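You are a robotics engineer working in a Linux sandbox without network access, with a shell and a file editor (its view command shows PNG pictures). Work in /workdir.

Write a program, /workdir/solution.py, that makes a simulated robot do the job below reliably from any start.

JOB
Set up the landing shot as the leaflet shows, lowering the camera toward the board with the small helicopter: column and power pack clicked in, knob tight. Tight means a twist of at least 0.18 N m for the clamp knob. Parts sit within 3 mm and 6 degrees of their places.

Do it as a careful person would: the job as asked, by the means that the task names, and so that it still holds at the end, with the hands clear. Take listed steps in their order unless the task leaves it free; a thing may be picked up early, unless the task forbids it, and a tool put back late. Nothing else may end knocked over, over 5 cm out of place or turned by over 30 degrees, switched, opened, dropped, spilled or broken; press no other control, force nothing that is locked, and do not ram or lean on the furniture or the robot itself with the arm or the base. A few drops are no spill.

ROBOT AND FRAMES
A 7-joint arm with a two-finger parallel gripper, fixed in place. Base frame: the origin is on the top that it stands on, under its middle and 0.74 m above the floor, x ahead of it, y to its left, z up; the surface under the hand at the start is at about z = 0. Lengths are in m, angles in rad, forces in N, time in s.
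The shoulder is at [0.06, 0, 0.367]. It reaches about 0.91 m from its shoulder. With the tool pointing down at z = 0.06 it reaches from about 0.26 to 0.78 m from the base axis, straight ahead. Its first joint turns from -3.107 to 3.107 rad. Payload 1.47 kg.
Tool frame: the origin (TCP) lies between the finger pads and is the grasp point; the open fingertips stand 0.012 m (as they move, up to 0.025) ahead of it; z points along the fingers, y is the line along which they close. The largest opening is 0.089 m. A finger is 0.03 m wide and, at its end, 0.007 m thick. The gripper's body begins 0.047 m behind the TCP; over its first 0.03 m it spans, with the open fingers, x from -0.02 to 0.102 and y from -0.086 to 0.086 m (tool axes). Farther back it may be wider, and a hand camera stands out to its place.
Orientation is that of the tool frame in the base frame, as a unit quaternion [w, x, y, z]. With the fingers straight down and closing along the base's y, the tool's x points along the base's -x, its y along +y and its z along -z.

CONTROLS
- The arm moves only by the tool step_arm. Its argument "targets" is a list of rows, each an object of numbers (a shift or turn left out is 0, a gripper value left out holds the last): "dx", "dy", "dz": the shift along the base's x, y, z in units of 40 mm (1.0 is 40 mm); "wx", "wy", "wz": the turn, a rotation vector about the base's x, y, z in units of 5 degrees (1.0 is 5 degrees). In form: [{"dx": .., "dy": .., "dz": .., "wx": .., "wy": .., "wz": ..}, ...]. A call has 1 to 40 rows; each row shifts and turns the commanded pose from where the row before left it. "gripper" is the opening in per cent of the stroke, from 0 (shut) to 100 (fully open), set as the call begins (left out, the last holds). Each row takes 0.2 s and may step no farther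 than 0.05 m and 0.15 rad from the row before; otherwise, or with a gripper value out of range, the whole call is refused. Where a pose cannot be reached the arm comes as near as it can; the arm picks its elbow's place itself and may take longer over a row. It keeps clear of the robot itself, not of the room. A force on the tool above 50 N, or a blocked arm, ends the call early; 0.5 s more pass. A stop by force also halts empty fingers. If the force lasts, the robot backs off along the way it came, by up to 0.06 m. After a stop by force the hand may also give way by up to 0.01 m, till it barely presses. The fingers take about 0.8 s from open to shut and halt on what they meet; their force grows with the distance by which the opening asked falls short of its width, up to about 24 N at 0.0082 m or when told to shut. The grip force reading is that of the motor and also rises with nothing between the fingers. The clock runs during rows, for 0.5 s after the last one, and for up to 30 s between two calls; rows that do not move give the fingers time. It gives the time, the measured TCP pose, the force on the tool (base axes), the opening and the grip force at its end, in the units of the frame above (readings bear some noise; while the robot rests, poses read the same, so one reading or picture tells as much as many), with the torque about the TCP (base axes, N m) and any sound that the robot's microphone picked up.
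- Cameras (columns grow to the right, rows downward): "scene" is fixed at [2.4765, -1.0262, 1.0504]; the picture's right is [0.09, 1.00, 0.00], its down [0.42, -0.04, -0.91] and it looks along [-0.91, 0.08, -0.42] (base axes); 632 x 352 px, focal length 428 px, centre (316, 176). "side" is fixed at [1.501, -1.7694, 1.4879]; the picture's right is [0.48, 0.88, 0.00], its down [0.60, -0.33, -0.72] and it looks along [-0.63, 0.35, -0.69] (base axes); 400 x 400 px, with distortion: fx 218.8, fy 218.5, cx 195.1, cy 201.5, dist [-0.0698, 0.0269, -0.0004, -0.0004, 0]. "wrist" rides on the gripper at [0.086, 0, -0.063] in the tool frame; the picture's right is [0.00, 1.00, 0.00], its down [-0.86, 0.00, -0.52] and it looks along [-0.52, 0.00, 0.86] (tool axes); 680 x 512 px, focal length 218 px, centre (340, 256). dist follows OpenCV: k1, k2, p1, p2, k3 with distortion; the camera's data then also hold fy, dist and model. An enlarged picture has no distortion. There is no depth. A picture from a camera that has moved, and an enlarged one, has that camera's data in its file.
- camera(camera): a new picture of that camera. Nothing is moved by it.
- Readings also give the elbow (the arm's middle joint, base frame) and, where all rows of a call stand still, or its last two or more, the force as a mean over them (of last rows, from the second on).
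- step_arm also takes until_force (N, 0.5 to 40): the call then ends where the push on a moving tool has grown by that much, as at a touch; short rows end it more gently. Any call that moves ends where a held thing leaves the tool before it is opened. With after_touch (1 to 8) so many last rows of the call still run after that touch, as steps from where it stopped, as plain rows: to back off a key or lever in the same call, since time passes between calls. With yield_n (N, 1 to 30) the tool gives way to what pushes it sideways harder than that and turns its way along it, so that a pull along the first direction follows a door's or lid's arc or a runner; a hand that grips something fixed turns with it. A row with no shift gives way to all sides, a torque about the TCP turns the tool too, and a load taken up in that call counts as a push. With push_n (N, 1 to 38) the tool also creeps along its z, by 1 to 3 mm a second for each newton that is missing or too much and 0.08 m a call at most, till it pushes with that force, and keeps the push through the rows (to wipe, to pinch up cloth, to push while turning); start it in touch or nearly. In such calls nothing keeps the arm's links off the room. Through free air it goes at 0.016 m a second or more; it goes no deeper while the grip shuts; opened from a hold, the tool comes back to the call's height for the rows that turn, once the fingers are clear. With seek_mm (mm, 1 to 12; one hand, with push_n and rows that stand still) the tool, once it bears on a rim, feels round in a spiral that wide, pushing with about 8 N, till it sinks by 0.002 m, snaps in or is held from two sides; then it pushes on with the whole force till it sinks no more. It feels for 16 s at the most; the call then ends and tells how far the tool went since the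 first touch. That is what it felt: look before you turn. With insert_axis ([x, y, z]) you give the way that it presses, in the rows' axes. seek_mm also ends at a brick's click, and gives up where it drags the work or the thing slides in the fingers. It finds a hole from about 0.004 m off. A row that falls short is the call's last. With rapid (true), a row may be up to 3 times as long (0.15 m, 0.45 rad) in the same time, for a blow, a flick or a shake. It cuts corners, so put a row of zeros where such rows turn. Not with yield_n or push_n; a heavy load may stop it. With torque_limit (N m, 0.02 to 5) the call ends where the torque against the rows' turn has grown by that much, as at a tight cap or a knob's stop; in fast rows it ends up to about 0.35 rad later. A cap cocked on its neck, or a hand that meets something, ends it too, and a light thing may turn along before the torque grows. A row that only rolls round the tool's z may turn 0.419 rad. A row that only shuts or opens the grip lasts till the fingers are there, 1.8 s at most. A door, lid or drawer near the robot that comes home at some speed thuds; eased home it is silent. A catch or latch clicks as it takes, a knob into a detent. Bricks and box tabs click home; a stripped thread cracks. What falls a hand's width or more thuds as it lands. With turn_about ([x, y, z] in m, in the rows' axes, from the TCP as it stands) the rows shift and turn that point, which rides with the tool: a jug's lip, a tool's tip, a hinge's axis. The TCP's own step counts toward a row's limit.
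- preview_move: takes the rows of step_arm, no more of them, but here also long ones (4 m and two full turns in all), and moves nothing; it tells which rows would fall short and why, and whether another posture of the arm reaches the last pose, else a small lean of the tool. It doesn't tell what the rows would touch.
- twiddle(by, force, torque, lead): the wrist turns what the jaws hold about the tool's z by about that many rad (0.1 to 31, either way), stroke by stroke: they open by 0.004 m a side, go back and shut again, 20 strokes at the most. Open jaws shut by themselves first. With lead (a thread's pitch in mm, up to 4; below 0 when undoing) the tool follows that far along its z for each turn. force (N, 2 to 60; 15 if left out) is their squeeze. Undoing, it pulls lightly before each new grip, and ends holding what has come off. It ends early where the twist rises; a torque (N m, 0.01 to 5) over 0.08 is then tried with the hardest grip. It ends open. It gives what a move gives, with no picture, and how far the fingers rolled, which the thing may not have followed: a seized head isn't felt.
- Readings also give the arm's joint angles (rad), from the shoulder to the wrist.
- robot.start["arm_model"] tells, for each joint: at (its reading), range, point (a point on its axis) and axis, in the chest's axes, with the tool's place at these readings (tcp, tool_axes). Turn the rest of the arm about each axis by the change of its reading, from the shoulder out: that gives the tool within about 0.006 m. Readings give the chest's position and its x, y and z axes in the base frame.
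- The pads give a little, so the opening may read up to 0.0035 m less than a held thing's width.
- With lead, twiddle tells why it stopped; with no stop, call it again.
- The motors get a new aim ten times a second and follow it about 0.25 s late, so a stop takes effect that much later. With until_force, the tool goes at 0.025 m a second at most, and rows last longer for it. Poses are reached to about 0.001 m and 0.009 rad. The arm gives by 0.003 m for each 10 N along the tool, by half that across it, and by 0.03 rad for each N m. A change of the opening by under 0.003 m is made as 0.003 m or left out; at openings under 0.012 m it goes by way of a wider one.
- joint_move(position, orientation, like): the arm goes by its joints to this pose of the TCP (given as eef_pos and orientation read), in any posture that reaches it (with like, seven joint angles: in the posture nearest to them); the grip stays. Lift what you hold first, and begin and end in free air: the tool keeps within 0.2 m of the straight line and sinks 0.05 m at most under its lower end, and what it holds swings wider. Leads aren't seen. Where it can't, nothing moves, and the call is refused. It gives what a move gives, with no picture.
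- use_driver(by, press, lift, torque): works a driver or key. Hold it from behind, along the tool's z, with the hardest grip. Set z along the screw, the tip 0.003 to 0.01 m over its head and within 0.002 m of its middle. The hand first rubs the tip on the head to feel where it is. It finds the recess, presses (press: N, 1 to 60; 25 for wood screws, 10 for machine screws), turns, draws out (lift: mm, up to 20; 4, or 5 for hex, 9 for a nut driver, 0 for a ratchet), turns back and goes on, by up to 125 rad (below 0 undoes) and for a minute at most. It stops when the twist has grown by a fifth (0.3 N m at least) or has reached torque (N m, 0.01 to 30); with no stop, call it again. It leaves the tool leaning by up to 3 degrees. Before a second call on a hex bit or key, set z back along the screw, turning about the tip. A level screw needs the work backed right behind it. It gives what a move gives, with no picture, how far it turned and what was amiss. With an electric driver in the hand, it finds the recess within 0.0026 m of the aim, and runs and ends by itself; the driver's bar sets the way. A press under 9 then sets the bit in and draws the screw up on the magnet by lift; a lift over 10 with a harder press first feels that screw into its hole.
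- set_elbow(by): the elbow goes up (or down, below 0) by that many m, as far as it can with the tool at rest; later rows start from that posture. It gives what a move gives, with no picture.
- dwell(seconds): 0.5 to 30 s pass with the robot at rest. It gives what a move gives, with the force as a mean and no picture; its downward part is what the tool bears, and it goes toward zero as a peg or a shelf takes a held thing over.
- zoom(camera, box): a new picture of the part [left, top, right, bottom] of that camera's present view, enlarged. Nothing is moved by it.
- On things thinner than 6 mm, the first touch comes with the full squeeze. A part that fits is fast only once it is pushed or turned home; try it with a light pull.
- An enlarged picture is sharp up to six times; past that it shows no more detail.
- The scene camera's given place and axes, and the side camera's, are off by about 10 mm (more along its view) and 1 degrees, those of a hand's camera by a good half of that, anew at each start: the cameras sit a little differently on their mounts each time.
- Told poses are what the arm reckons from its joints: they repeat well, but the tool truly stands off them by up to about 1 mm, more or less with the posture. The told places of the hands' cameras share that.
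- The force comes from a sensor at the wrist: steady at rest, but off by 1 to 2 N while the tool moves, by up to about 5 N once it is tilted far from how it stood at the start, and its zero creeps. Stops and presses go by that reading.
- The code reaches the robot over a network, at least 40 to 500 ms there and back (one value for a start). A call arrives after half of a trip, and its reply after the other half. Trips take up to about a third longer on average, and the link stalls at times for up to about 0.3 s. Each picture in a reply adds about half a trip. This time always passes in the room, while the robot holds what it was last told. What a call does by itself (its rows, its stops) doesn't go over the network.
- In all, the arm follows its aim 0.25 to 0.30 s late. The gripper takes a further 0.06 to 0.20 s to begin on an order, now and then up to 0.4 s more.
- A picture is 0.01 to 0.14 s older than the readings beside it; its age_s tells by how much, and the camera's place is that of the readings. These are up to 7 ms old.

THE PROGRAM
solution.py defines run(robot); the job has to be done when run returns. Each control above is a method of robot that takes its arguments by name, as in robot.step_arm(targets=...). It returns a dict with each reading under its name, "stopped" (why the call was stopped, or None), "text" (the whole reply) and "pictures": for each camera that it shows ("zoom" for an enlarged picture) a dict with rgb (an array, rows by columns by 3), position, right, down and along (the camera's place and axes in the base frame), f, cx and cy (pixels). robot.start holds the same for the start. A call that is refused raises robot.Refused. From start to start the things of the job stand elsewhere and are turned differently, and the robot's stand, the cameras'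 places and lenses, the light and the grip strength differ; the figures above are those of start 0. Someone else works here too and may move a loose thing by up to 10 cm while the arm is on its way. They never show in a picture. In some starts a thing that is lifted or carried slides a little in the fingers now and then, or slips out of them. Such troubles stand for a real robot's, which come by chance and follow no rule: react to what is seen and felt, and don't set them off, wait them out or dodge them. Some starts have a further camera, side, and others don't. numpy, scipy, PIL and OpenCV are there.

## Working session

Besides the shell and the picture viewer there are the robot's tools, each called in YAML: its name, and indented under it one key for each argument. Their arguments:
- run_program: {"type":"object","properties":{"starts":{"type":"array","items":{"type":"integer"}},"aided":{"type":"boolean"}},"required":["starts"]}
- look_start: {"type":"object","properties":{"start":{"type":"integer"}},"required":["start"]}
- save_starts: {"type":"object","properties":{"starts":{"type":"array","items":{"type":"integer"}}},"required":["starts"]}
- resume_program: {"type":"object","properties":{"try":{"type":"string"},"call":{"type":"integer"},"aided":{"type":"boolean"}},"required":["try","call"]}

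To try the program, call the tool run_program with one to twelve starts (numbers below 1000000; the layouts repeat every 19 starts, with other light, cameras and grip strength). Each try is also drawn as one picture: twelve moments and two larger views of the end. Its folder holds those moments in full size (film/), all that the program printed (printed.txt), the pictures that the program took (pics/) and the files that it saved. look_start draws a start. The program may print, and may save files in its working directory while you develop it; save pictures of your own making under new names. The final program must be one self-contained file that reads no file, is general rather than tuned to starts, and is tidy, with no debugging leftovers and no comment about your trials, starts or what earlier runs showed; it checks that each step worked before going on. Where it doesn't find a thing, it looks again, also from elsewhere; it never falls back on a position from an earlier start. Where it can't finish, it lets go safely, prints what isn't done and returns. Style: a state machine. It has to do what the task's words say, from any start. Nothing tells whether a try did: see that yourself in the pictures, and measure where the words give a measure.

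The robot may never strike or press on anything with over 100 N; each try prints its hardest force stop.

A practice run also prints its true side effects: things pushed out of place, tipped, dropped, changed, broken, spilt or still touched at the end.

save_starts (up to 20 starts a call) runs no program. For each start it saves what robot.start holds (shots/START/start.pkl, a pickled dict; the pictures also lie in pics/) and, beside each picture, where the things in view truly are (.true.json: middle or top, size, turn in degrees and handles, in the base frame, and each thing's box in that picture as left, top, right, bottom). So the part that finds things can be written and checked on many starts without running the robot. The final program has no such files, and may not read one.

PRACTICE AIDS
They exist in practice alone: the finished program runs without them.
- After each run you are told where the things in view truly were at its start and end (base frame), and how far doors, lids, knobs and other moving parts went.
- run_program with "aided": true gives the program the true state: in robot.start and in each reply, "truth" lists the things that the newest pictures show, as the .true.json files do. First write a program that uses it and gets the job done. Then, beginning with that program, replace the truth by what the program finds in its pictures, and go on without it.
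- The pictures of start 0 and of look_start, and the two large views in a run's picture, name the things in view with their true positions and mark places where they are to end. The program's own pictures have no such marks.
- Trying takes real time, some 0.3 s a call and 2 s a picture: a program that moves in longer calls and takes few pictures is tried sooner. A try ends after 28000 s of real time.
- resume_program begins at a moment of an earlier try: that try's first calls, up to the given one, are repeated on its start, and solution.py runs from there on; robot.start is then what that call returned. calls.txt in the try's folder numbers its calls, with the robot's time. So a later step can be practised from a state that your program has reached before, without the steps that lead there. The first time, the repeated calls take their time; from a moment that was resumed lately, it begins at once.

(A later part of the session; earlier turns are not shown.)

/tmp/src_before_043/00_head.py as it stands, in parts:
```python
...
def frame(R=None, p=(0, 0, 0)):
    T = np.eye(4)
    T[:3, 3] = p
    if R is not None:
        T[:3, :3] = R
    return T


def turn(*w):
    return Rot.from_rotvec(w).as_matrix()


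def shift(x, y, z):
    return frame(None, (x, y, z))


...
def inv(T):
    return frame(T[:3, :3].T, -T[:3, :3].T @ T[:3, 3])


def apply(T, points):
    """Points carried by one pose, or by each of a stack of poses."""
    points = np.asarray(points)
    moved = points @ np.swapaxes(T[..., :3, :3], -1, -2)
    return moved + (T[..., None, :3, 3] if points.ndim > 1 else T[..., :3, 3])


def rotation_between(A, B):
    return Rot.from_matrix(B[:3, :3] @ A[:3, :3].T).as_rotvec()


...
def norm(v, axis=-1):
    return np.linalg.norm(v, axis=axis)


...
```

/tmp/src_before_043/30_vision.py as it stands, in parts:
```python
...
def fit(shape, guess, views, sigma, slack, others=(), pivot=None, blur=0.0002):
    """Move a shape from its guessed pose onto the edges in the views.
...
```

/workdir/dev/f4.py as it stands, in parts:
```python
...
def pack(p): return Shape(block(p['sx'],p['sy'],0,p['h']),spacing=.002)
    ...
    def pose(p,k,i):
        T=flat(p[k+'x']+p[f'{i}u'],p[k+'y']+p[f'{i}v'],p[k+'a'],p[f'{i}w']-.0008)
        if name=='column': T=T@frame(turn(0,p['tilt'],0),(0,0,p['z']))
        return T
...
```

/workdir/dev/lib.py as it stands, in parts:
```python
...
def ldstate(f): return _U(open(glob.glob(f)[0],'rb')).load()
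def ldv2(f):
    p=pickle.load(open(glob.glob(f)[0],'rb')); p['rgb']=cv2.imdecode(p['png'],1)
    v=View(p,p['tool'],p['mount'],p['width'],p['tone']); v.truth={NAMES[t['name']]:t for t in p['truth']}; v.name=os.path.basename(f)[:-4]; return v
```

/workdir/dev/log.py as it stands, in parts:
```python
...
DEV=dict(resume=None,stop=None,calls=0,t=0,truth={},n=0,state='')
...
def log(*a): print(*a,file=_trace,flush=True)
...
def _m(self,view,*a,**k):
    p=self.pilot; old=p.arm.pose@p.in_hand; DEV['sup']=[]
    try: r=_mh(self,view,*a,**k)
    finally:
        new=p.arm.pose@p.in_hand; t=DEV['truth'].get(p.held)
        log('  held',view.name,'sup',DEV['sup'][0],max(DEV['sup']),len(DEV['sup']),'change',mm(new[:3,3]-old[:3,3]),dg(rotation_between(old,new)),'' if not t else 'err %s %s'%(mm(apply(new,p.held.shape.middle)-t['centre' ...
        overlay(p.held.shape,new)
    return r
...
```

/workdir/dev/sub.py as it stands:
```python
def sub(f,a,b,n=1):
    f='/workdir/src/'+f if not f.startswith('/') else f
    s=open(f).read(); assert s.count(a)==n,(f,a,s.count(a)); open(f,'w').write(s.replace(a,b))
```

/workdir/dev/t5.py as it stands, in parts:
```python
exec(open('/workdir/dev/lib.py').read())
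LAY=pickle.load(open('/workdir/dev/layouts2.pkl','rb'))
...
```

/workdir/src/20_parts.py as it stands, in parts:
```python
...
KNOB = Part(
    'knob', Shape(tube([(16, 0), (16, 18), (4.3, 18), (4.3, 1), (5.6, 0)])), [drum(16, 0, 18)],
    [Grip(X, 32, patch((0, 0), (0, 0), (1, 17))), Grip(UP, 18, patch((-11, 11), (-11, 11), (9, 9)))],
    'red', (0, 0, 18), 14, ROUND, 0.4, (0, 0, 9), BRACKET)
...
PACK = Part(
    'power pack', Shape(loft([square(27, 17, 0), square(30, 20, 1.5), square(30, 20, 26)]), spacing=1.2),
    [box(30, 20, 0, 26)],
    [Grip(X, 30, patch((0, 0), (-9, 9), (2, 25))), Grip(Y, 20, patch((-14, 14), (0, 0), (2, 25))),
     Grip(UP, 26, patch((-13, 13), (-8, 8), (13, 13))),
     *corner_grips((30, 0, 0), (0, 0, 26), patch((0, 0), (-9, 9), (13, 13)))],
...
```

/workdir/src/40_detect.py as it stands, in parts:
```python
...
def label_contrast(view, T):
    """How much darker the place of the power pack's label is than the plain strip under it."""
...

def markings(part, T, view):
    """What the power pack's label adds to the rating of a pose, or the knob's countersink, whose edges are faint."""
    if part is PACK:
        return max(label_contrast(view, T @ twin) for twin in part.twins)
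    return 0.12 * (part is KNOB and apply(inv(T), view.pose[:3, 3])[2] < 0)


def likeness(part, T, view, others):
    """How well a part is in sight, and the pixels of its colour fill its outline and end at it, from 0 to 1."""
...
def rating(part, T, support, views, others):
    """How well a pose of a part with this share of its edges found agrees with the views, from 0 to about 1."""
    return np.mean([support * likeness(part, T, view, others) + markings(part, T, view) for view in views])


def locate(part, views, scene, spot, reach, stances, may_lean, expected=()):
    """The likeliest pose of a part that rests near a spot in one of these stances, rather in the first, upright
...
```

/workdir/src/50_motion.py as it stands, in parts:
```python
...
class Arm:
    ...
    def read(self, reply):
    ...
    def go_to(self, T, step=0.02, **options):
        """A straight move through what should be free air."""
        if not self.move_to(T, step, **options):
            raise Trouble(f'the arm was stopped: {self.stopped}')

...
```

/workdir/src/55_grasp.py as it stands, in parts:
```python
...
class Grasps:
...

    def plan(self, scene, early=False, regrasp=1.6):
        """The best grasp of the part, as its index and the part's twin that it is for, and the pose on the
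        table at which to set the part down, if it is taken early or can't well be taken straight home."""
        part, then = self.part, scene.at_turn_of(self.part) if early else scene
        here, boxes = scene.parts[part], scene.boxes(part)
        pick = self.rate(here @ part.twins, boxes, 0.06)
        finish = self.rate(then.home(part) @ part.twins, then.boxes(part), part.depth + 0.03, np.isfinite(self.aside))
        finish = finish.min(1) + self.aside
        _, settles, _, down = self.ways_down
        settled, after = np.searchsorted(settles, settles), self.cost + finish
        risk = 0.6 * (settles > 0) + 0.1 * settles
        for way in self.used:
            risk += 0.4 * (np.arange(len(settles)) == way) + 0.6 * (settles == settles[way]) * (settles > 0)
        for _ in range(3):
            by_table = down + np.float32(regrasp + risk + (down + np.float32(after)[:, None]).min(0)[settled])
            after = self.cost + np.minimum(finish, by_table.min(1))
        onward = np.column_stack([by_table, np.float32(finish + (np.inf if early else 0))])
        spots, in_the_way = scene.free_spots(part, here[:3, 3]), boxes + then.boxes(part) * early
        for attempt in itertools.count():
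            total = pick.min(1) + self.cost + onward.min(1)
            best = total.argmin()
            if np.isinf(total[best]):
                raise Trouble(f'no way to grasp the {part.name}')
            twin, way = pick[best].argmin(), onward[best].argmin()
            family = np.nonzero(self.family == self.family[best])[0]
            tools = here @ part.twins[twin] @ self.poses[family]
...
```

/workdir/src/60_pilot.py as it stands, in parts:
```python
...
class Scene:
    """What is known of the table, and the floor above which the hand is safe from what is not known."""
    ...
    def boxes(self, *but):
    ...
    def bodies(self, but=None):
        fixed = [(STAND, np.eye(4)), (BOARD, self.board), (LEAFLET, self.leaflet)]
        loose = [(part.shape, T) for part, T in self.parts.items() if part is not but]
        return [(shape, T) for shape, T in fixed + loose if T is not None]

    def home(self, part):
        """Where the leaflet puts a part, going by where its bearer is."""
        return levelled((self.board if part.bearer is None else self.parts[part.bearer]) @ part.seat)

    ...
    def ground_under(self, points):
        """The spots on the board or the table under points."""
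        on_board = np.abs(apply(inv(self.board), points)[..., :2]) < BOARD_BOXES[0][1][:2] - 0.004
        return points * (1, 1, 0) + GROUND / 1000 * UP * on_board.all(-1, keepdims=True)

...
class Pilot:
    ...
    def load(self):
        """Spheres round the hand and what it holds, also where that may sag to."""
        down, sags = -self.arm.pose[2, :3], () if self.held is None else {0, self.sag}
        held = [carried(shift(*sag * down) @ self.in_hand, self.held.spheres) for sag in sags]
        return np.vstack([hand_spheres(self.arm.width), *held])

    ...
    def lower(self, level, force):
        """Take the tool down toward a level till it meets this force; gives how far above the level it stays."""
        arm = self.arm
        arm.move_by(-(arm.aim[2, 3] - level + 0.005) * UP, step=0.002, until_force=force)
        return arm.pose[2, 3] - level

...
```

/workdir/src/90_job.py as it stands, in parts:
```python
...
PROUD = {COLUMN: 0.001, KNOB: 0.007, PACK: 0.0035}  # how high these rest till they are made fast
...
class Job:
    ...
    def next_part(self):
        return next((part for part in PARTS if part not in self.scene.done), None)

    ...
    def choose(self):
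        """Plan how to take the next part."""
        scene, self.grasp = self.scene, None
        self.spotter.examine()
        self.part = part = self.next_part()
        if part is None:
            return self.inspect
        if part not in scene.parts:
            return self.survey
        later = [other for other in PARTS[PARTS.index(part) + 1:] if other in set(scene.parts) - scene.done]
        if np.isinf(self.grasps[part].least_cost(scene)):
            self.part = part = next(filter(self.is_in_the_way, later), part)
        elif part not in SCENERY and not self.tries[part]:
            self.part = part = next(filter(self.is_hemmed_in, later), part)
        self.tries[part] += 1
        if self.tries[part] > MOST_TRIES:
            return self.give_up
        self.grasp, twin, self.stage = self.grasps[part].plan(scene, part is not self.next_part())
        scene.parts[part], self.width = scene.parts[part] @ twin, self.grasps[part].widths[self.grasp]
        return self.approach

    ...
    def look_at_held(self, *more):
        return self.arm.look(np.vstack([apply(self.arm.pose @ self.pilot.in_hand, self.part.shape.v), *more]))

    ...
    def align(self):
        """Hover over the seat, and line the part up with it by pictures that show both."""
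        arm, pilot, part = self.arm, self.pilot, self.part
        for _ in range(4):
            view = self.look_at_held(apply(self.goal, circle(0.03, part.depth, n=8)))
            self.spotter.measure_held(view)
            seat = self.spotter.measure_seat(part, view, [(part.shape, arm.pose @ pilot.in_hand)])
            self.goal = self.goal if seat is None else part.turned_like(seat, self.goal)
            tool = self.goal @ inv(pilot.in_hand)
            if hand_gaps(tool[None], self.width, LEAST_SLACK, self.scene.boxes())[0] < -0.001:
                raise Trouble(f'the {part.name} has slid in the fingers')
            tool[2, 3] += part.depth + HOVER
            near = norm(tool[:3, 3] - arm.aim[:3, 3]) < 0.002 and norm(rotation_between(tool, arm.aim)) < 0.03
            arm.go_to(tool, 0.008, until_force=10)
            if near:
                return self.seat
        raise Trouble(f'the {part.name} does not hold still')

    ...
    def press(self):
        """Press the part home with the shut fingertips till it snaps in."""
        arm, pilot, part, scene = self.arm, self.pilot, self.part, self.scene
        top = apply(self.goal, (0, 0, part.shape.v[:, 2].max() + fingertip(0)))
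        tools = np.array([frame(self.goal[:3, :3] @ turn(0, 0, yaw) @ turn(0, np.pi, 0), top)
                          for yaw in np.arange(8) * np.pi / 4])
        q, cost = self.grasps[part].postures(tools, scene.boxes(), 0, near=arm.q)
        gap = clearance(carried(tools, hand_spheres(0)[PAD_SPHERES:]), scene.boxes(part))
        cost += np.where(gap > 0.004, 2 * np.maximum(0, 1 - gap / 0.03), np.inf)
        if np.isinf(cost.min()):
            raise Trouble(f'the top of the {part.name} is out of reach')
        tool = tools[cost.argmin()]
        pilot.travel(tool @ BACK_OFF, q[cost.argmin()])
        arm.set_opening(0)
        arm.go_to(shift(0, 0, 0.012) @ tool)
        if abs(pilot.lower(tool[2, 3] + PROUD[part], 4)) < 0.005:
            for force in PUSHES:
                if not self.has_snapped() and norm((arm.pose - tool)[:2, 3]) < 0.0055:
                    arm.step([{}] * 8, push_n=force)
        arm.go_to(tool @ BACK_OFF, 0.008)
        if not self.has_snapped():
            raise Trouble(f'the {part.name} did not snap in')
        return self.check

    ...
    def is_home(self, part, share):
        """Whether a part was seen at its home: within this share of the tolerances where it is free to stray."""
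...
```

View /workdir/pics/m.png

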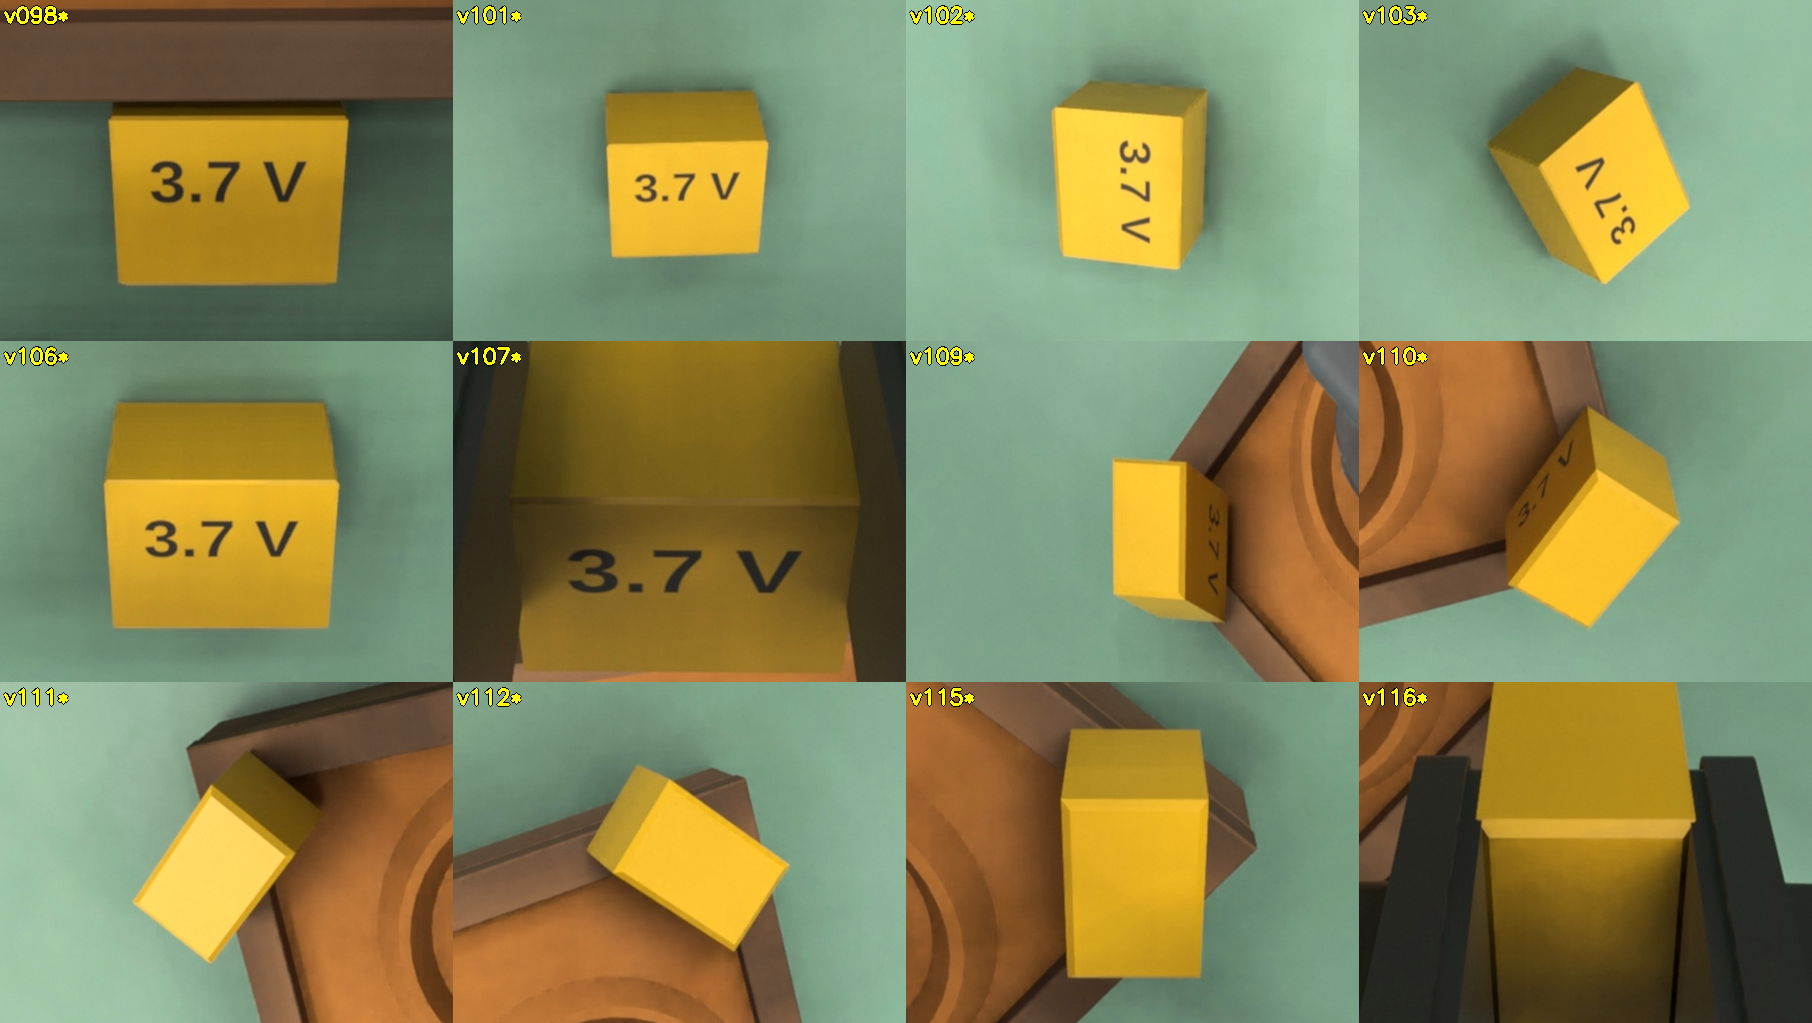

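```bash
cd /workdir; cat > /tmp/d3.py <<'E'
exec(open('/workdir/dev/lib.py').read())
st=ldstate('runs/050_start192/s358_choose_power-pack.pk'); sc=Scene(); vars(sc).update(st['scene'])
T0=sc.parts[PACK]; print(T0); others=sc.bodies(PACK)
flip=shift(0,0,.013)@frame(turn(np.pi,0,0))@shift(0,0,-.013)
V={n:ldv2('runs/050_start192/%s*.pkl'%n) for n in ('v109','v110','v111','v112','v114','v115')}
for name,vs in [(n,[v]) for n,v in V.items()]+[('three',[V[n] for n in ('v110','v111','v112')])]:
    out=name
    for G in (T0,T0@flip):
        T,s=fit(PACK.shape,G,vs,np.repeat([.004,.1],3),.003,others)
        out+=' | sup %.2f like %s mark %s cam %s'%(s,[round(likeness(PACK,T,v,others),2) for v in vs],[[round(label_contrast(v,T@tw),2) for tw in PACK.twins] for v in vs],[round(apply(inv(T),v.pose[:3,3])[1],2) for v in vs])
    print(out)
vs=[V[n] for n in ('v110','v111','v112')]
spot=sc.ground_under(apply(T0,PACK.balance))
for k,s in enumerate(PACK.rests): T,r=locate(PACK,vs,sc,spot,.02,[PACK.rests[1],s],True); print(k,r,T[2,:])
E
python /tmp/d3.py; cat src/30_vision.py | sed -n 95,190p
```

```text
[[ 0.0874 -0.9962 -0.0017  0.3096]
 [ 0.9962  0.0874 -0.0016 -0.1839]
 [ 0.0018 -0.0016  1.      0.0228]
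 [ 0.      0.      0.      1.    ]]
v109 | sup 0.88 like [np.float64(0.99)] mark [[-0.27, 0.0]] cam [np.float64(-0.19)] | sup 0.69 like [np.float64(0.99)] mark [[0.0, 0.2]] cam [np.float64(0.19)]
v110 | sup 0.93 like [np.float64(1.0)] mark [[-0.3, 0.0]] cam [np.float64(-0.09)] | sup 0.72 like [np.float64(1.0)] mark [[0.0, 0.26]] cam [np.float64(0.09)]
v111 | sup 0.89 like [np.float64(1.0)] mark [[0.0, 0.0]] cam [np.float64(-0.01)] | sup 0.70 like [np.float64(1.0)] mark [[0.0, 0.0]] cam [np.float64(0.01)]
v112 | sup 0.92 like [np.float64(1.0)] mark [[0.0, 0.0]] cam [np.float64(-0.0)] | sup 0.75 like [np.float64(1.0)] mark [[0.0, 0.0]] cam [np.float64(0.0)]
v114 | sup 0.93 like [np.float64(1.0)] mark [[0.0, 0.0]] cam [np.float64(-0.0)] | sup 0.78 like [np.float64(1.0)] mark [[0.0, 0.0]] cam [np.float64(0.0)]
v115 | sup 0.94 like [np.float64(1.0)] mark [[0.0, 0.0]] cam [np.float64(-0.0)] | sup 0.78 like [np.float64(1.0)] mark [[0.0, 0.0]] cam [np.float64(0.0)]
three | sup 0.84 like [np.float64(1.0), np.float64(1.0), np.float64(0.99)] mark [[-0.3, 0.0], [0.0, 0.0], [0.0, 0.0]] cam [np.float64(-0.09), np.float64(-0.01), np.float64(-0.0)] | sup 0.64 like [np.float64(1.0), np.float64(1.0), np.float64(1.0)] mark [[0.0, 0.29], [0.0, 0.0], [0.0, 0.0]] cam [np.float64(0.09), np.float64(0.01), np.float64(0.0)]
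0 0.7965706363547919 [0.0051 0.0006 1.     0.023 ]
1 0.5858187484038199 [ 0.0019  0.9999 -0.012   0.0298]
2 0.6956873862625973 [-0.0012  0.0017 -1.      0.0505]
3 0.5858187484038199 [ 0.0019  0.9999 -0.012   0.0298]
4 0.5858187484038199 [ 0.0019  0.9999 -0.012   0.0298]
5 0.5858187484038199 [ 0.0019  0.9999 -0.012   0.0298]
    def edge_matches(self, shape, T, idx, reach):
        """For each sample its normal, and the three strongest edges across it: their places and weights."""
        uv = self.project(apply(T, shape.points[idx]))
        tangent = unit(self.project(apply(T, shape.points[idx] + 1e-4 * shape.along[idx])) - uv)
        normal = tangent[:, ::-1] * [1, -1]
        colour = 0
        for side in (-2, 0, 2):
            grid = (uv + side * tangent)[:, None] + np.arange(-reach - 1, reach + 2)[:, None] * normal[:, None]
            colour = colour + cv2.remap(self.smooth, grid.astype(np.float32), None, cv2.INTER_LINEAR,
                                        borderMode=cv2.BORDER_REPLICATE)
        change = (colour[:, 2:] - colour[:, :-2]) / 6
        grey = change.mean(2, keepdims=True)
        g = np.sqrt(grey[..., 0] ** 2 + 3 * ((change - grey) ** 2).mean(2))
        left, mid, right = g[:, :-2], g[:, 1:-1], g[:, 2:]
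        peak = np.where((mid >= left) & (mid > right), mid, 0)
        fine = np.arange(1 - reach, reach) + 0.5 * (left - right) / np.minimum(left - 2 * mid + right, -1e-9)
        best = np.argsort(-peak, 1)[:, :3]
        strength = np.take_along_axis(peak, best, 1)
        offset = np.where(strength > 0, np.take_along_axis(fine, best, 1), 1e3)
        return normal, (uv * normal).sum(1, keepdims=True) + offset, strength ** 2 / (strength ** 2 + 0.025 ** 2)


def fit(shape, guess, views, sigma, slack, others=(), pivot=None, blur=0.0002):
    """Move a shape from its guessed pose onto the edges in the views.

    sigma is the prior spread of the three shifts and turns about the pivot frame (by default the
    shape's middle, with the base's axes), slack how far off an edge may be at first and blur how
    true the shape is. Gives the pose and the share of the shape's edges that were found.
    """
    if pivot is None:
        pivot = shift(*apply(guess, shape.middle))
    rest, x, sigma = inv(pivot) @ guess, np.zeros(6), np.maximum(sigma, 1e-6)
    support, T = 0., guess
    sizes = [max(view.pixel_size(apply(guess, shape.middle)), 1e-5) for view in views]
    for stage in np.geomspace(slack, min(slack, 4 * blur), 5):
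        J, D, W, S = [], [], [], []
        nudged = np.array([pivot @ twist(x + step) @ rest for step in np.vstack([np.zeros(6), 1e-5 * np.eye(6)])])
        for view, size in zip(views, sizes):
            idx = view.visible_edges(shape, T, others)
            if len(idx):
                reach = int(np.clip(stage / size, 4, 60))
                normal, places, weights = view.edge_matches(shape, T, idx, reach)
                across = (view.project(apply(nudged, shape.points[idx])) * normal).sum(2)
                J.append((across[1:] - across[0]).T / 1e-5)
                D.append(places - across[0][:, None])
                W.append(weights)
                S.append(np.tile([reach / 2, max(0.8, reach / 6, blur / size)], (len(idx), 1)))
        if sum(map(len, J)) < 12:
            return guess, 0.
        J, D, W, S = map(np.vstack, (J, D, W, S))
        step = np.zeros(6)
        for mix in np.linspace(0, 1, 8):
            spread = S[:, :1] ** (1 - mix) * S[:, 1:] ** mix
            d = D - (J @ step)[:, None]
            near = W * np.exp(-0.5 * (d / spread) ** 2)
            w = near / (near.sum(1, keepdims=True) + 0.1) * W / (3 * S[:, 1:]) ** 2
            H = J.T @ (J * w.sum(1, keepdims=True)) + np.diag(sigma ** -2.)
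            step += np.linalg.solve(H, J.T @ (w * d).sum(1) - (x + step) / sigma ** 2)
        x += step
        T = pivot @ twist(x) @ rest
        support = (W * np.exp(-0.25 * (d / spread) ** 2)).max(1).mean()
    return T, float(support)


def best_fit(fits):
    return max(fits, key=lambda found: found[1], default=(None, 0.))


def on_table(spread, yaw_spread):
    """The prior of a thing that can slide and turn, but not rise or tilt."""
    return np.array([spread, spread, 0.0003, 0.001, 0.001, yaw_spread])


def calibrate(views, seen, board):
    """The camera's pose in the tool, the board's pose and how far the views of the board disagree with both."""
    corners = BOARD.v[:16]
    wanted = [apply(inv(view.pose) @ T, corners) for view, T in zip(views, seen)]

    def poses(x):
        return CAMERA_IN_TOOL @ twist(x[:6]), flat(*board[:2, 3] + x[6:8], yaw_of(board) + x[8])

    def misses(x):
        mount, T = poses(x)
        gaps = [apply(inv(view.tool @ mount) @ T, corners) - want for view, want in zip(views, wanted)]
        return np.r_[np.ravel(gaps), 0.02 * x[:6]]

    best = least_squares(misses, np.zeros(9), x_scale=0.01)
    return *poses(best.x), np.sqrt(np.mean(best.fun ** 2))
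```

```bash
cd /workdir; cat > dev/final.py <<'E'
import glob,pickle,sys,re,numpy as np
rows=[]
for d in sorted(sum([glob.glob('/workdir/runs/%s*_start*'%a) for a in sys.argv[1:]],[])):
    fs=sorted(glob.glob(d+'/v*inspect*.pkl'))
    if not fs: continue
    T={t['name']:t for t in pickle.load(open(fs[-1],'rb'))['truth']}
    if len(T)<9: continue
    c=np.array(T['column']['centre'][:2]); yaw=np.radians(45*round(T['camera bracket']['yaw']/45)); R=np.array([[np.cos(yaw),-np.sin(yaw)],[np.sin(yaw),np.cos(yaw)]])
    off={n:1000*R.T@(np.array(T[n]['centre'][:2])-c)-w for n,w in(('black boulder',(-87,-120)),('white boulder',(87,-65)),('small helicopter',(0,-105)),('ring lamp',(0,-105)),('descent camera',(0,-105)),('power pack',(0,-105)))}
    ya={n:(T[n]['yaw']-np.degrees(yaw)+90)%180-90 for n in('black boulder','white boulder','small helicopter','camera bracket','descent camera','power pack')}
    rows.append([np.linalg.norm(v) for v in off.values()]+[abs(v) for v in ya.values()])
    if max(rows[-1][:6])>2.1 or max(rows[-1][6:])>2.5: print(d[-12:],[v.round(1).tolist() for v in off.values()],list(ya.values()))
a=np.array(rows); print(len(a)); print('mean',a.mean(0).round(1)); print('max ',a.max(0).round(1))
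E
python dev/final.py 03 04 05; python - <<'E'
import glob,re,collections,numpy as np
D=collections.defaultdict(list)
for f in glob.glob('/workdir/runs/0[345]*_start*/trace.txt'):
    st=None
    for l in open(f):
        m=re.match(r'== (\S+)',l)
        if m: st=m.group(1)
        if l.startswith('  left') and st.startswith('press'): D[st].append(float(l.split()[1]))
for k,v in D.items(): print(k,np.sort(v))
E
sed -n '/^== carry_camera/,/^== check_camera/p' runs/050_start187/trace.txt | cut -c1-220 | head -70
```

```text
s/030_start0 [[-0.0, -1.0], [2.0, -1.0], [0.0, -1.0], [1.0, -0.0], [1.0, -0.0], [1.0, -0.0]] [np.float64(1.0), np.float64(0.0), np.float64(0.0), np.float64(0.0), np.float64(-1.0), np.float64(0.0)]
/030_start11 [[-0.7, -0.2], [-0.0, -0.8], [0.0, 0.3], [-2.1, -0.4], [-2.1, 1.1], [-2.1, 1.1]] [np.float64(0.0), np.float64(0.0), np.float64(0.0), np.float64(0.0), np.float64(-1.0), np.float64(-1.0)]
032_start101 [[0.0, -0.0], [1.0, -0.0], [0.0, -0.0], [1.0, -0.0], [0.0, -0.0], [0.0, -0.0]] [np.float64(0.0), np.float64(3.0), np.float64(0.0), np.float64(0.0), np.float64(-1.0), np.float64(0.0)]
032_start106 [[-2.1, -0.2], [-0.7, -0.1], [-0.7, -0.4], [-2.8, 0.3], [-2.8, 0.3], [-2.8, 0.3]] [np.float64(0.0), np.float64(2.0), np.float64(0.0), np.float64(0.0), np.float64(0.0), np.float64(0.0)]
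032_start107 [[-2.0, -1.0], [-0.0, 1.0], [0.0, 1.0], [-2.0, 1.0], [-2.0, 1.0], [-2.0, 1.0]] [np.float64(0.0), np.float64(0.0), np.float64(0.0), np.float64(0.0), np.float64(0.0), np.float64(0.0)]
035_start111 [[-2.1, -0.2], [-0.7, -0.1], [0.0, 0.3], [-0.7, -0.4], [-0.7, -0.4], [-0.7, -0.4]] [np.float64(0.0), np.float64(4.0), np.float64(0.0), np.float64(0.0), np.float64(0.0), np.float64(0.0)]
035_start119 [[0.7, -0.2], [1.4, -0.8], [0.7, -0.4], [1.4, 0.3], [2.1, -0.4], [2.1, -0.4]] [np.float64(0.0), np.float64(-1.0), np.float64(0.0), np.float64(0.0), np.float64(1.0), np.float64(0.0)]
036_start122 [[1.0, 0.0], [-0.0, 0.0], [0.0, -0.0], [1.0, 1.0], [1.0, -0.0], [1.0, -0.0]] [np.float64(0.0), np.float64(0.0), np.float64(0.0), np.float64(0.0), np.float64(3.0), np.float64(3.0)]
036_start123 [[-0.7, -0.2], [0.7, -0.1], [-0.0, 0.3], [-2.1, -0.4], [-2.1, -0.4], [-2.1, -0.4]] [np.float64(0.0), np.float64(-1.0), np.float64(0.0), np.float64(0.0), np.float64(1.0), np.float64(0.0)]
036_start127 [[-0.0, 0.0], [1.0, 0.0], [1.0, 0.0], [0.0, 0.0], [0.0, -1.0], [0.0, -1.0]] [np.float64(0.0), np.float64(0.0), np.float64(0.0), np.float64(0.0), np.float64(2.0), np.float64(3.0)]
036_start128 [[0.0, 0.0], [1.0, 1.0], [1.0, -0.0], [0.0, -0.0], [1.0, -0.0], [1.0, -0.0]] [np.float64(0.0), np.float64(0.0), np.float64(0.0), np.float64(0.0), np.float64(3.0), np.float64(2.0)]
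037_start129 [[1.0, 0.0], [1.0, 0.0], [-1.0, 0.0], [1.0, 1.0], [1.0, 1.0], [1.0, 1.0]] [np.float64(0.0), np.float64(1.0), np.float64(0.0), np.float64(0.0), np.float64(7.0), np.float64(6.0)]
037_start131 [[0.0, -1.0], [0.0, 1.0], [0.0, -0.0], [-1.0, -1.0], [-1.0, -1.0], [-1.0, -1.0]] [np.float64(0.0), np.float64(3.0), np.float64(0.0), np.float64(0.0), np.float64(2.0), np.float64(1.0)]
041_start142 [[-1.4, -0.9], [-0.0, 0.7], [-0.7, -0.4], [-1.4, 0.3], [-2.1, 1.1], [-1.4, 0.3]] [np.float64(0.0), np.float64(0.0), np.float64(0.0), np.float64(0.0), np.float64(1.0), np.float64(0.0)]
041_start145 [[-1.0, 0.0], [-0.0, 1.0], [0.0, 0.0], [-2.0, 1.0], [-2.0, 1.0], [-2.0, 0.0]] [np.float64(0.0), np.float64(0.0), np.float64(0.0), np.float64(0.0), np.float64(0.0), np.float64(-1.0)]
042_start161 [[-0.7, -0.2], [-0.7, -0.1], [-0.0, 0.3], [-1.4, 0.3], [-2.1, 1.1], [-1.4, 0.3]] [np.float64(-1.0), np.float64(0.0), np.float64(0.0), np.float64(0.0), np.float64(1.0), np.float64(0.0)]
048_start177 [[1.0, -0.0], [2.0, -1.0], [0.0, -0.0], [0.0, -1.0], [0.0, -1.0], [0.0, -1.0]] [np.float64(0.0), np.float64(0.0), np.float64(0.0), np.float64(0.0), np.float64(2.0), np.float64(2.0)]
050_start188 [[1.0, -1.0], [1.0, -1.0], [0.0, -0.0], [1.0, -1.0], [1.0, -1.0], [1.0, -1.0]] [np.float64(0.0), np.float64(1.0), np.float64(0.0), np.float64(0.0), np.float64(3.0), np.float64(3.0)]
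050_start190 [[-1.0, -2.0], [1.0, -0.0], [1.0, -0.0], [0.0, -0.0], [1.0, -0.0], [1.0, -0.0]] [np.float64(0.0), np.float64(0.0), np.float64(0.0), np.float64(0.0), np.float64(0.0), np.float64(-1.0)]
81
mean [0.9 1.  0.6 0.9 1.3 1.3 0.3 0.8 0.  0.  1.  0.9]
max  [2.2 2.2 1.5 2.8 2.8 2.8 2.  4.  1.  1.  7.  6. ]
press_column [-0.9 -0.8 -0.7 -0.5 -0.3 -0.3 -0.3 -0.2 -0.2 -0.2 -0.2 -0.1 -0.1 -0.1
 -0.   0.1  0.1  0.1  0.1  0.1  0.1  0.1  0.1  0.2  0.2  0.2  0.2  0.2
  0.3  0.3  0.3  0.3  0.3  0.3  0.4  0.4  0.4  0.4  0.4  0.4  0.4  0.4
  0.4  0.4  0.4  0.4  0.4  0.4  0.4  0.5  0.5  0.5  0.5  0.5  0.5  0.5
  0.5  0.5  0.5  0.6  0.6  0.6  0.6  0.6  0.6  0.6  0.6  0.6  0.7  0.7
  0.7  0.7  0.7  0.7  0.7  0.8  0.8  0.8  0.8  0.8  0.8  0.9  0.9  0.9
  0.9  0.9  1.   1.   1.1  1.1  1.1  1.2  1.3  1.5  1.5  1.7]
press_power-pack [-4.7 -4.6 -4.5 -4.4 -4.3 -4.3 -4.2 -4.2 -4.2 -4.  -4.  -3.3 -3.   0.2
  0.3  0.3  0.4  0.4  0.4  0.8  0.8  0.9  0.9  0.9  1.   1.   1.1  1.1
  1.2  1.2  1.2  1.2  1.4  1.4  1.5  1.5  1.5  1.6  1.6  1.7  1.7  1.8
  1.8  1.9  1.9  2.   2.   2.1  2.2  2.2  2.3  2.3  2.4  2.5  2.5  2.5
  2.5  2.6  2.6  2.8  2.9  3.1  3.1]
== carry_camera t 825.8 call 315 cpu 170
  held v104_carry_camera sup 0.62 0.62 2 change [0.1 0.1 0.5] [-0.8 -0.8  0. ] err [-1.1  0.9  0.8] 0.0
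   #317 swing [392.4 380.6 185.1] [0.8, 0.31, 0.06, 2.08, -0.02, 0.75, -1.6] off 0.0
   #318 swing [419.  186.8 316.1] [0.48, -0.22, 0.0, 2.31, 0.0, 1.03, -0.31] off 0.0
   #319 swing [419.4 187.6 280.7] [0.48, -0.17, 0.0, 2.37, 0.0, 0.92, -0.31] off 0.0
== align_camera t 831.3 call 319 cpu 171
  held v105_align_camera sup 0.58 0.58 2 change [-0.3 -0.3 -0.1] [-0.3  0.4 -0.1] err [0.  1.1 1.4] -0.3
  seat v105_align_camera sup 0.74 change [ 0.3 -0.4  0.7] -0.0
   #321 step_arm 3 [  0.3  -0.5 -21.2] {'until_force': 10} -> [419.1 186.6 259. ] F [ 1.1 -0.5 -1.3] T [ 70. 160.  10.] w 44.0 
  held v106_align_camera sup 0.56 0.56 2 change [1.1 1.1 0.2] [ 1.3 -1.3  0. ] err [0.  0.5 0.9] -0.3
  seat v106_align_camera sup 0.75 change [ 0.3 -0.5  0.7] 0.0
   #323 step_arm 1 [0.4 0.3 0. ] {'until_force': 10} -> [419.5 187.  259.7] F [ 1.2 -0.7 -1.5] T [ 90. 170. -10.] w 44.0 
  held v107_align_camera sup 0.55 0.55 21 change [-1.3 -1.1 -0.1] [-1.4  1.6 -0.1] err [-0.4  0.2  1.4] -0.4
  seat v107_align_camera sup 0.73 change [ 0.1 -0.5  0.8] 0.0
   #325 step_arm 1 [-0.6 -0.4  0.1] {'until_force': 10} -> [419.4 186.9 259.5] F [ 1.2 -0.5 -2. ] T [ 70. 170.  10.] w 44.0 
  held v108_align_camera sup 0.56 0.56 2 change [1.1 1.1 0.1] [ 1.4 -1.5  0.1] err [-0.6  0.7  1.4] -0.3
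  seat v108_align_camera sup 0.73 change [ 0.3 -0.4  0.8] 0.0
   #327 step_arm 1 [ 0.7  0.5 -0. ] {'until_force': 10} -> [419.7 187.3 259.8] F [ 1.3 -0.6 -1.6] T [ 70. 180. -10.] w 44.0 
  TROUBLE the camera does not hold still
== recover_camera t 839.4 call 327 cpu 172
   #328 step_arm 3 [0 0 0]  -> [419.7 187.  259.8] F [ 1.1 -0.5 -1.6] T [ 80. 170.   0.] w 44.0 
   #329 step_arm 2 [ 0.  0. 12.]  -> [419.4 187.  271.8] F [ 1.3 -0.7 -2. ] T [ 90. 190. -10.] w 44.0 
== carry_camera t 842.1 call 329 cpu 172
  held v109_carry_camera sup 0.6 0.6 2 change [-1.  -1.1 -0.1] [-1.4  1.4 -0. ] err [-0.2  0.1  1.6] -0.4
   #331 swing [418.5 187.  281.1] [0.47, -0.18, 0.01, 2.38, 0.01, 0.91, -0.31] off 0.01
== align_camera t 843.8 call 331 cpu 172
  held v110_align_camera sup 0.57 0.57 2 change [ 0.1  0.1 -0. ] [ 0.1 -0.1 -0. ] err [-0.6 -0.3  1.9] -0.5
  seat v110_align_camera sup 0.74 change [ 0.1 -1.1  0.7] 0.0
   #333 step_arm 3 [  0.1  -1.1 -21.3] {'until_force': 10} -> [418.7 186.1 259.6] F [ 1.2 -0.8 -1.3] T [110. 170.  10.] w 44.0 
  held v111_align_camera sup 0.55 0.55 2 change [1.  1.  0.1] [ 1.3 -1.4  0.1] err [-0.3  0.9  1.5] -0.3
  seat v111_align_camera sup 0.75 change [ 0.3 -0.3  0.8] 0.0
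   #335 step_arm 1 [0.8 1.3 0. ] {'until_force': 10} -> [419.1 186.9 259.1] F [ 1.1 -0.8 -1.6] T [100. 160.   0.] w 44.0 
  held v112_align_camera sup 0.56 0.56 2 change [-1.1 -1.1 -0.1] [-1.4  1.4 -0.1] err [-0.8 -0.1  0.8] -0.5
  seat v112_align_camera sup 0.73 change [-0.1 -0.7  0.8] 0.0
   #337 step_arm 1 [-0.7 -0.7  0.3] {'until_force': 10} -> [418.7 185.9 260.2] F [ 1.6 -0.4 -1.6] T [ 40. 220.  10.] w 44.0 
  held v113_align_camera sup 0.57 0.57 2 change [1.3 1.1 0.2] [ 1.4 -1.5  0.1] err [-0.2  0.9  2.1] -0.4
  seat v113_align_camera sup 0.73 change [ 0.1 -0.7  0.9] 0.0
   #339 step_arm 1 [ 0.7  0.6 -0.2] {'until_force': 10} -> [419.4 187.2 258.9] F [ 1.2 -0.6 -1.6] T [ 70. 160.   0.] w 44.0 
  TROUBLE the camera does not hold still
== recover_camera t 851.2 call 339 cpu 173
   #340 step_arm 3 [0 0 0]  -> [419.8 187.3 259.9] F [ 1.1 -0.6 -1.6] T [ 90. 170.   0.] w 44.0 
   #341 step_arm 2 [ 0.  0. 12.]  -> [420.3 187.3 272.2] F [ 1.3 -0.8 -1.7] T [100. 180.   0.] w 44.0 
== carry_camera t 854.0 call 341 cpu 173
  held v114_carry_camera sup 0.59 0.59 2 change [-1.2 -1.1 -0.1] [-1.4  1.5 -0.1] err [-0.4  0.4  1.9] -0.4
   #343 swing [419.5 187.  281.1] [0.47, -0.18, 0.01, 2.38, 0.01, 0.91, -0.31] off 0.01
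== align_camera t 855.7 call 343 cpu 173
  held v115_align_camera sup 0.56 0.56 2 change [0.1 0.1 0. ] [ 0.1 -0.  -0. ] err [-0.5  0.9  1.9] -0.6
  seat v115_align_camera sup 0.72 change [ 0.3 -0.8  0.8] -0.0
   #345 step_arm 3 [  0.3  -0.8 -21.2] {'until_force': 10} -> [419.1 186.  259.4] F [ 1.2 -1.  -1.5] T [140. 170.  10.] w 44.0 
  held v116_align_camera sup 0.55 0.55 2 change [1.  1.  0.1] [ 1.3 -1.4  0.1] err [ 0.2 -0.1  1.3] -0.5
  seat v116_align_camera sup 0.74 change [ 0.3 -0.9  0.7] -0.0
   #347 step_arm 1 [ 0.5  0.5 -0.1] {'until_force': 10} -> [419.2 186.8 259.1] F [ 1.1 -0.6 -1.5] T [ 80. 160.  10.] w 44.0 
  held v117_align_camera sup 0.54 0.54 21 change [-1.2 -1.1 -0.1] [-1.4  1.5 -0.1] err [-0.5  0.8  0.8] -0.5
  seat v117_align_camera sup 0.73 change [ 0.1 -0.4  0.8] 0.0
   #349 step_arm 1 [-0.5  0.   0.3] {'until_force': 10} -> [419.2 186.8 260. ] F [ 1.5 -0.6 -1.5] T [ 70. 220.  10.] w 44.0 
  held v118_align_camera sup 0.57 0.57 2 change [1.2 1.1 0.2] [ 1.4 -1.5  0. ] err [0.3 0.7 1.9] -0.4
  seat v118_align_camera sup 0.73 change [ 0.5 -0.3  0.8] 0.0
   #351 step_arm 1 [ 0.8  0.5 -0.1] {'until_force': 10} -> [420.1 187.  260. ] F [ 1.2 -0.6 -1.6] T [ 80. 180.   0.] w 44.0 
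  TROUBLE the camera does not hold still
== recover_camera t 863.9 call 351 cpu 174
   #352 step_arm 3 [0 0 0]  -> [420.3 187.1 260.1] F [ 1.2 -0.6 -1.6] T [ 80. 160.   0.] w 44.0 
   #353 step_arm 2 [ 0.  0. 12.]  -> [420.1 187.3 272.1] F [ 1.3 -0.7 -1.5] T [ 90. 190.  10.] w 44.0 
== carry_camera t 866.5 call 353 cpu 174
  held v119_carry_camera sup 0.59 0.59 2 change [-1.1 -1.1 -0.1] [-1.4  1.5 -0. ] err [-0.7  0.4  1.8] -0.5
   #355 swing [420.3 187.4 307.2] [0.46, -0.19, 0.02, 2.3, -0.0, 1.03, -0.3] off 0.0
   #356 swing [299.3 374.  185. ] [0.98, 0.12, 0.02, 2.36, -0.01, 0.62, -0.04] off 0.02
   #357 swing [299.7 374.6 150.4] [0.98, 0.21, 0.03, 2.37, -0.02, 0.52, -0.04] off 0.03
== set_down_camera t 873.0 call 357 cpu 175
  held v120_set_down_camera sup 0.6 0.6 2 change [-0.  0. -0.] [ 0. -0. -0.] err [-0.5  0.7  2.2] -0.2
   #359 step_arm 3 [  0.  -0. -57.] {'until_force': 10} -> [299.5 374.2  93.6] F [ 1.3 -0.4 -1.4] T [ 70. 190.  10.] w 44.0 
```

```bash
cd /workdir; python - <<'E'
exec(open('/workdir/dev/sub.py').read())
sub('40_detect.py','''def markings(part, T, view):
    """What the power pack's label adds to the rating of a pose, or the knob's countersink, whose edges are faint."""
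    if part is PACK:
        return max(label_contrast(view, T @ twin) for twin in part.twins)
    return 0.12 * (part is KNOB and apply(inv(T), view.pose[:3, 3])[2] < 0)
''','''def markings(part, T, views):
    """What the power pack's label adds to the rating of a pose, or the knob's countersink, whose edges are faint."""
    if part is PACK:
        return np.clip(sum(label_contrast(view, T @ twin) for twin in part.twins for view in views), -0.3, 0.3)
    return 0.12 * (part is KNOB) * np.mean([apply(inv(T), view.pose[:3, 3])[2] < 0 for view in views])
''')
sub('40_detect.py','''    return np.mean([support * likeness(part, T, view, others) + markings(part, T, view) for view in views])''',
'''    return support * np.mean([likeness(part, T, view, others) for view in views]) + markings(part, T, views)''')
sub('90_job.py','''        for _ in range(4):
            view = self.look_at_held(''','''        for slack in (1, 1, 1.5, 2):
            view = self.look_at_held(''')
sub('90_job.py','''            near = norm(tool[:3, 3] - arm.aim[:3, 3]) < 0.002 and norm(rotation_between(tool, arm.aim)) < 0.03
            arm.go_to(tool, 0.008, until_force=10)
            if near:
''','''            off = max(norm(tool[:3, 3] - arm.aim[:3, 3]) / 0.002, norm(rotation_between(tool, arm.aim)) / 0.03)
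            arm.go_to(tool, 0.008, until_force=10)
            if off < slack:
''')
sub('90_job.py','''        if abs(pilot.lower(tool[2, 3] + PROUD[part], 4)) < 0.005:''','''        if -0.0025 < pilot.lower(tool[2, 3] + PROUD[part], 4) < 0.005:''')
sub('90_job.py','''        self.grasp, twin, self.stage = self.grasps[part].plan(scene, part is not self.next_part())
''','''        may_be_upside_down = part is PACK and self.is_home(part, 1)
        self.grasp, twin, self.stage = self.grasps[part].plan(scene, may_be_upside_down or part is not self.next_part())
''')
sub('55_grasp.py','''def plan(self, scene, early=False, regrasp=1.6):''','''def plan(self, scene, to_table=False, regrasp=1.6):''')
sub('55_grasp.py','''if it is taken early or can't well be taken straight home."""''','''if it is to go there or can't well be taken straight home."""''')
sub('55_grasp.py','''if early else scene''','''if to_table else scene''')
sub('55_grasp.py','''(np.inf if early else 0)''','''(np.inf if to_table else 0)''')
sub('55_grasp.py','''then.boxes(part) * early''','''then.boxes(part) * to_table''')
sub('/workdir/dev/log.py',"DEV['sup'][0],max(DEV['sup']),len","DEV['sup'][:1],max(DEV['sup'],default=0),len")
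E
grep -n "markings\|rating(" src/*.py dev/log.py; awk 'length>120' src/*.py; sed -n 80,130p dev/log.py; cat dev/x_fault.py | head -60
```

```text
src/40_detect.py:88:def markings(part, T, views):
src/40_detect.py:110:def rating(part, T, support, views, others):
src/40_detect.py:112:    return support * np.mean([likeness(part, T, view, others) for view in views]) + markings(part, T, views)
src/40_detect.py:131:            rated = rating(part, T, support, views, others) + bonus - 20 * sunk
        log('  placed',p.name,s,'off',mm(T[:3,3]-h[:3,3]),dg(rotation_between(h,T)),'' if not t else 'err %s %s tilt %s'%(mm(apply(T,p.shape.middle)-t['centre']),dg(yaw_of(flat(0,0,-np.radians(t['yaw']))@T)),t['tilt']))
    if T is not None: overlay(p.shape,T)
    return r
Spotter.measure_placed=_p
_lo=Pilot.lower
def _lw(self,*a,**k):
    r=_lo(self,*a,**k); log('  left',mm(r)); return r
Pilot.lower=_lw
class _P(pickle.Pickler):
    def persistent_id(s,o): return o.name if isinstance(o,Part) else None
class _U(pickle.Unpickler):
    def persistent_load(s,n): return next(p for p in PARTS if p.name==n)
def _state(job):
    return dict(job={k:v for k,v in vars(job).items() if k not in('robot','scene','pilot','arm','spotter','grasps')},scene=vars(job.scene),
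        pilot={k:v for k,v in vars(job.pilot).items() if k not in('arm','planner','scene')},arm=dict(mount=job.arm.mount,tone=job.arm.tone,focal=job.arm.focal,clicks=job.arm.clicks,q=job.arm.q,aim=job.arm.aim,pose=job.arm.pose,width=job.arm.width))
class Halt(BaseException): pass
def _wrap(f):
    @functools.wraps(f)
    def g(job):
        part=job.part.name.replace(' ','-') if job.part else ''
        DEV['state']=f.__name__+'_'+part
        _P(open('s%03d_%s.pk'%(DEV['calls'],DEV['state']),'wb')).dump(_state(job))
        log('==',DEV['state'],'t',DEV['t'],'call',DEV['calls'],'cpu',round(time.process_time()))
        if DEV['stop'] and DEV['state'].startswith(DEV['stop']): raise Halt
        try: return f(job)
        except Trouble as e: log('  TROUBLE',e); raise
        except Exception: log('  TROUBLE BUG',traceback.format_exc()); print('BUG'); raise
    return g
for _n in 'find_board calibrate find_leaflet survey choose approach pick carry set_down align seat true_up tighten press release check inspect recover unload give_up'.split():
    if hasattr(Job,_n): setattr(Job,_n,_wrap(getattr(Job,_n)))
def run(robot):
    job=Job(robot); state=job.find_board
    if DEV['resume']:
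        name,data=DEV['resume']; import base64,zlib
        s=_U(io.BytesIO(zlib.decompress(base64.b64decode(data)))).load()
        vars(job).update(s['job']); vars(job.scene).update(s['scene']); vars(job.pilot).update(s['pilot']); vars(job.arm).update({k:v for k,v in s['arm'].items() if k not in('q','pose','width','aim') or k=='aim' and norm(v[:3,3]-job.arm.pose[:3,3])<.002})
        DEV['calls']=int(name[1:].split('_')[0]); state=getattr(job,'_'.join(name.split('_')[1:-1]))
    try: job.run(state)
    except Halt: print('halted')
    except Exception: log(traceback.format_exc()); raise
    print('end t',DEV['t'],'calls',DEV['calls'],'cpu',round(time.process_time()),'troubles',job.troubles)


_run0=run
def run(robot):
    import os
    mode=int(1e4*abs(robot.start['eef_pos'][0]))%4
    if 'start' in os.getcwd(): mode=int(''.join(c for c in os.getcwd().split('start')[-1] if c.isdigit()) or 0)%4
    print('mode',mode)
    g=globals(); once=set()
    def first(key):
        if key in once: return False
        once.add(key); print('inject',key); return True
    if mode==0:
        fl=fit_leaflet; n=[0]
        def f2(*a):
            n[0]+=1; r=fl(*a); log('  leaflet',[round(x[1],2) for x in r])
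            return r if n[0]>2 else []
        g['fit_leaflet']=f2
    if mode in (0,1):
        op=Job.press
        def press(self):
            if self.part is (COLUMN,PACK)[mode] and first('press'): raise Trouble('injected')
            return op(self)
        Job.press=press
    if mode in (2,3):
        oh=Job.is_home
        def ih(self,part,share):
            st=DEV['state'].split('_')[0]
            if (st,part) in ([('check',BRACKET),('check',LAMP),('check',CAMERA)] if mode==2 else [('check',HELICOPTER),('inspect',BLACK_BOULDER),('inspect',CAMERA),('inspect',WHITE_BOULDER)]) and first((st,part.name)): return False
            return oh(self,part,share)
        Job.is_home=ih
    _run0(robot)
```

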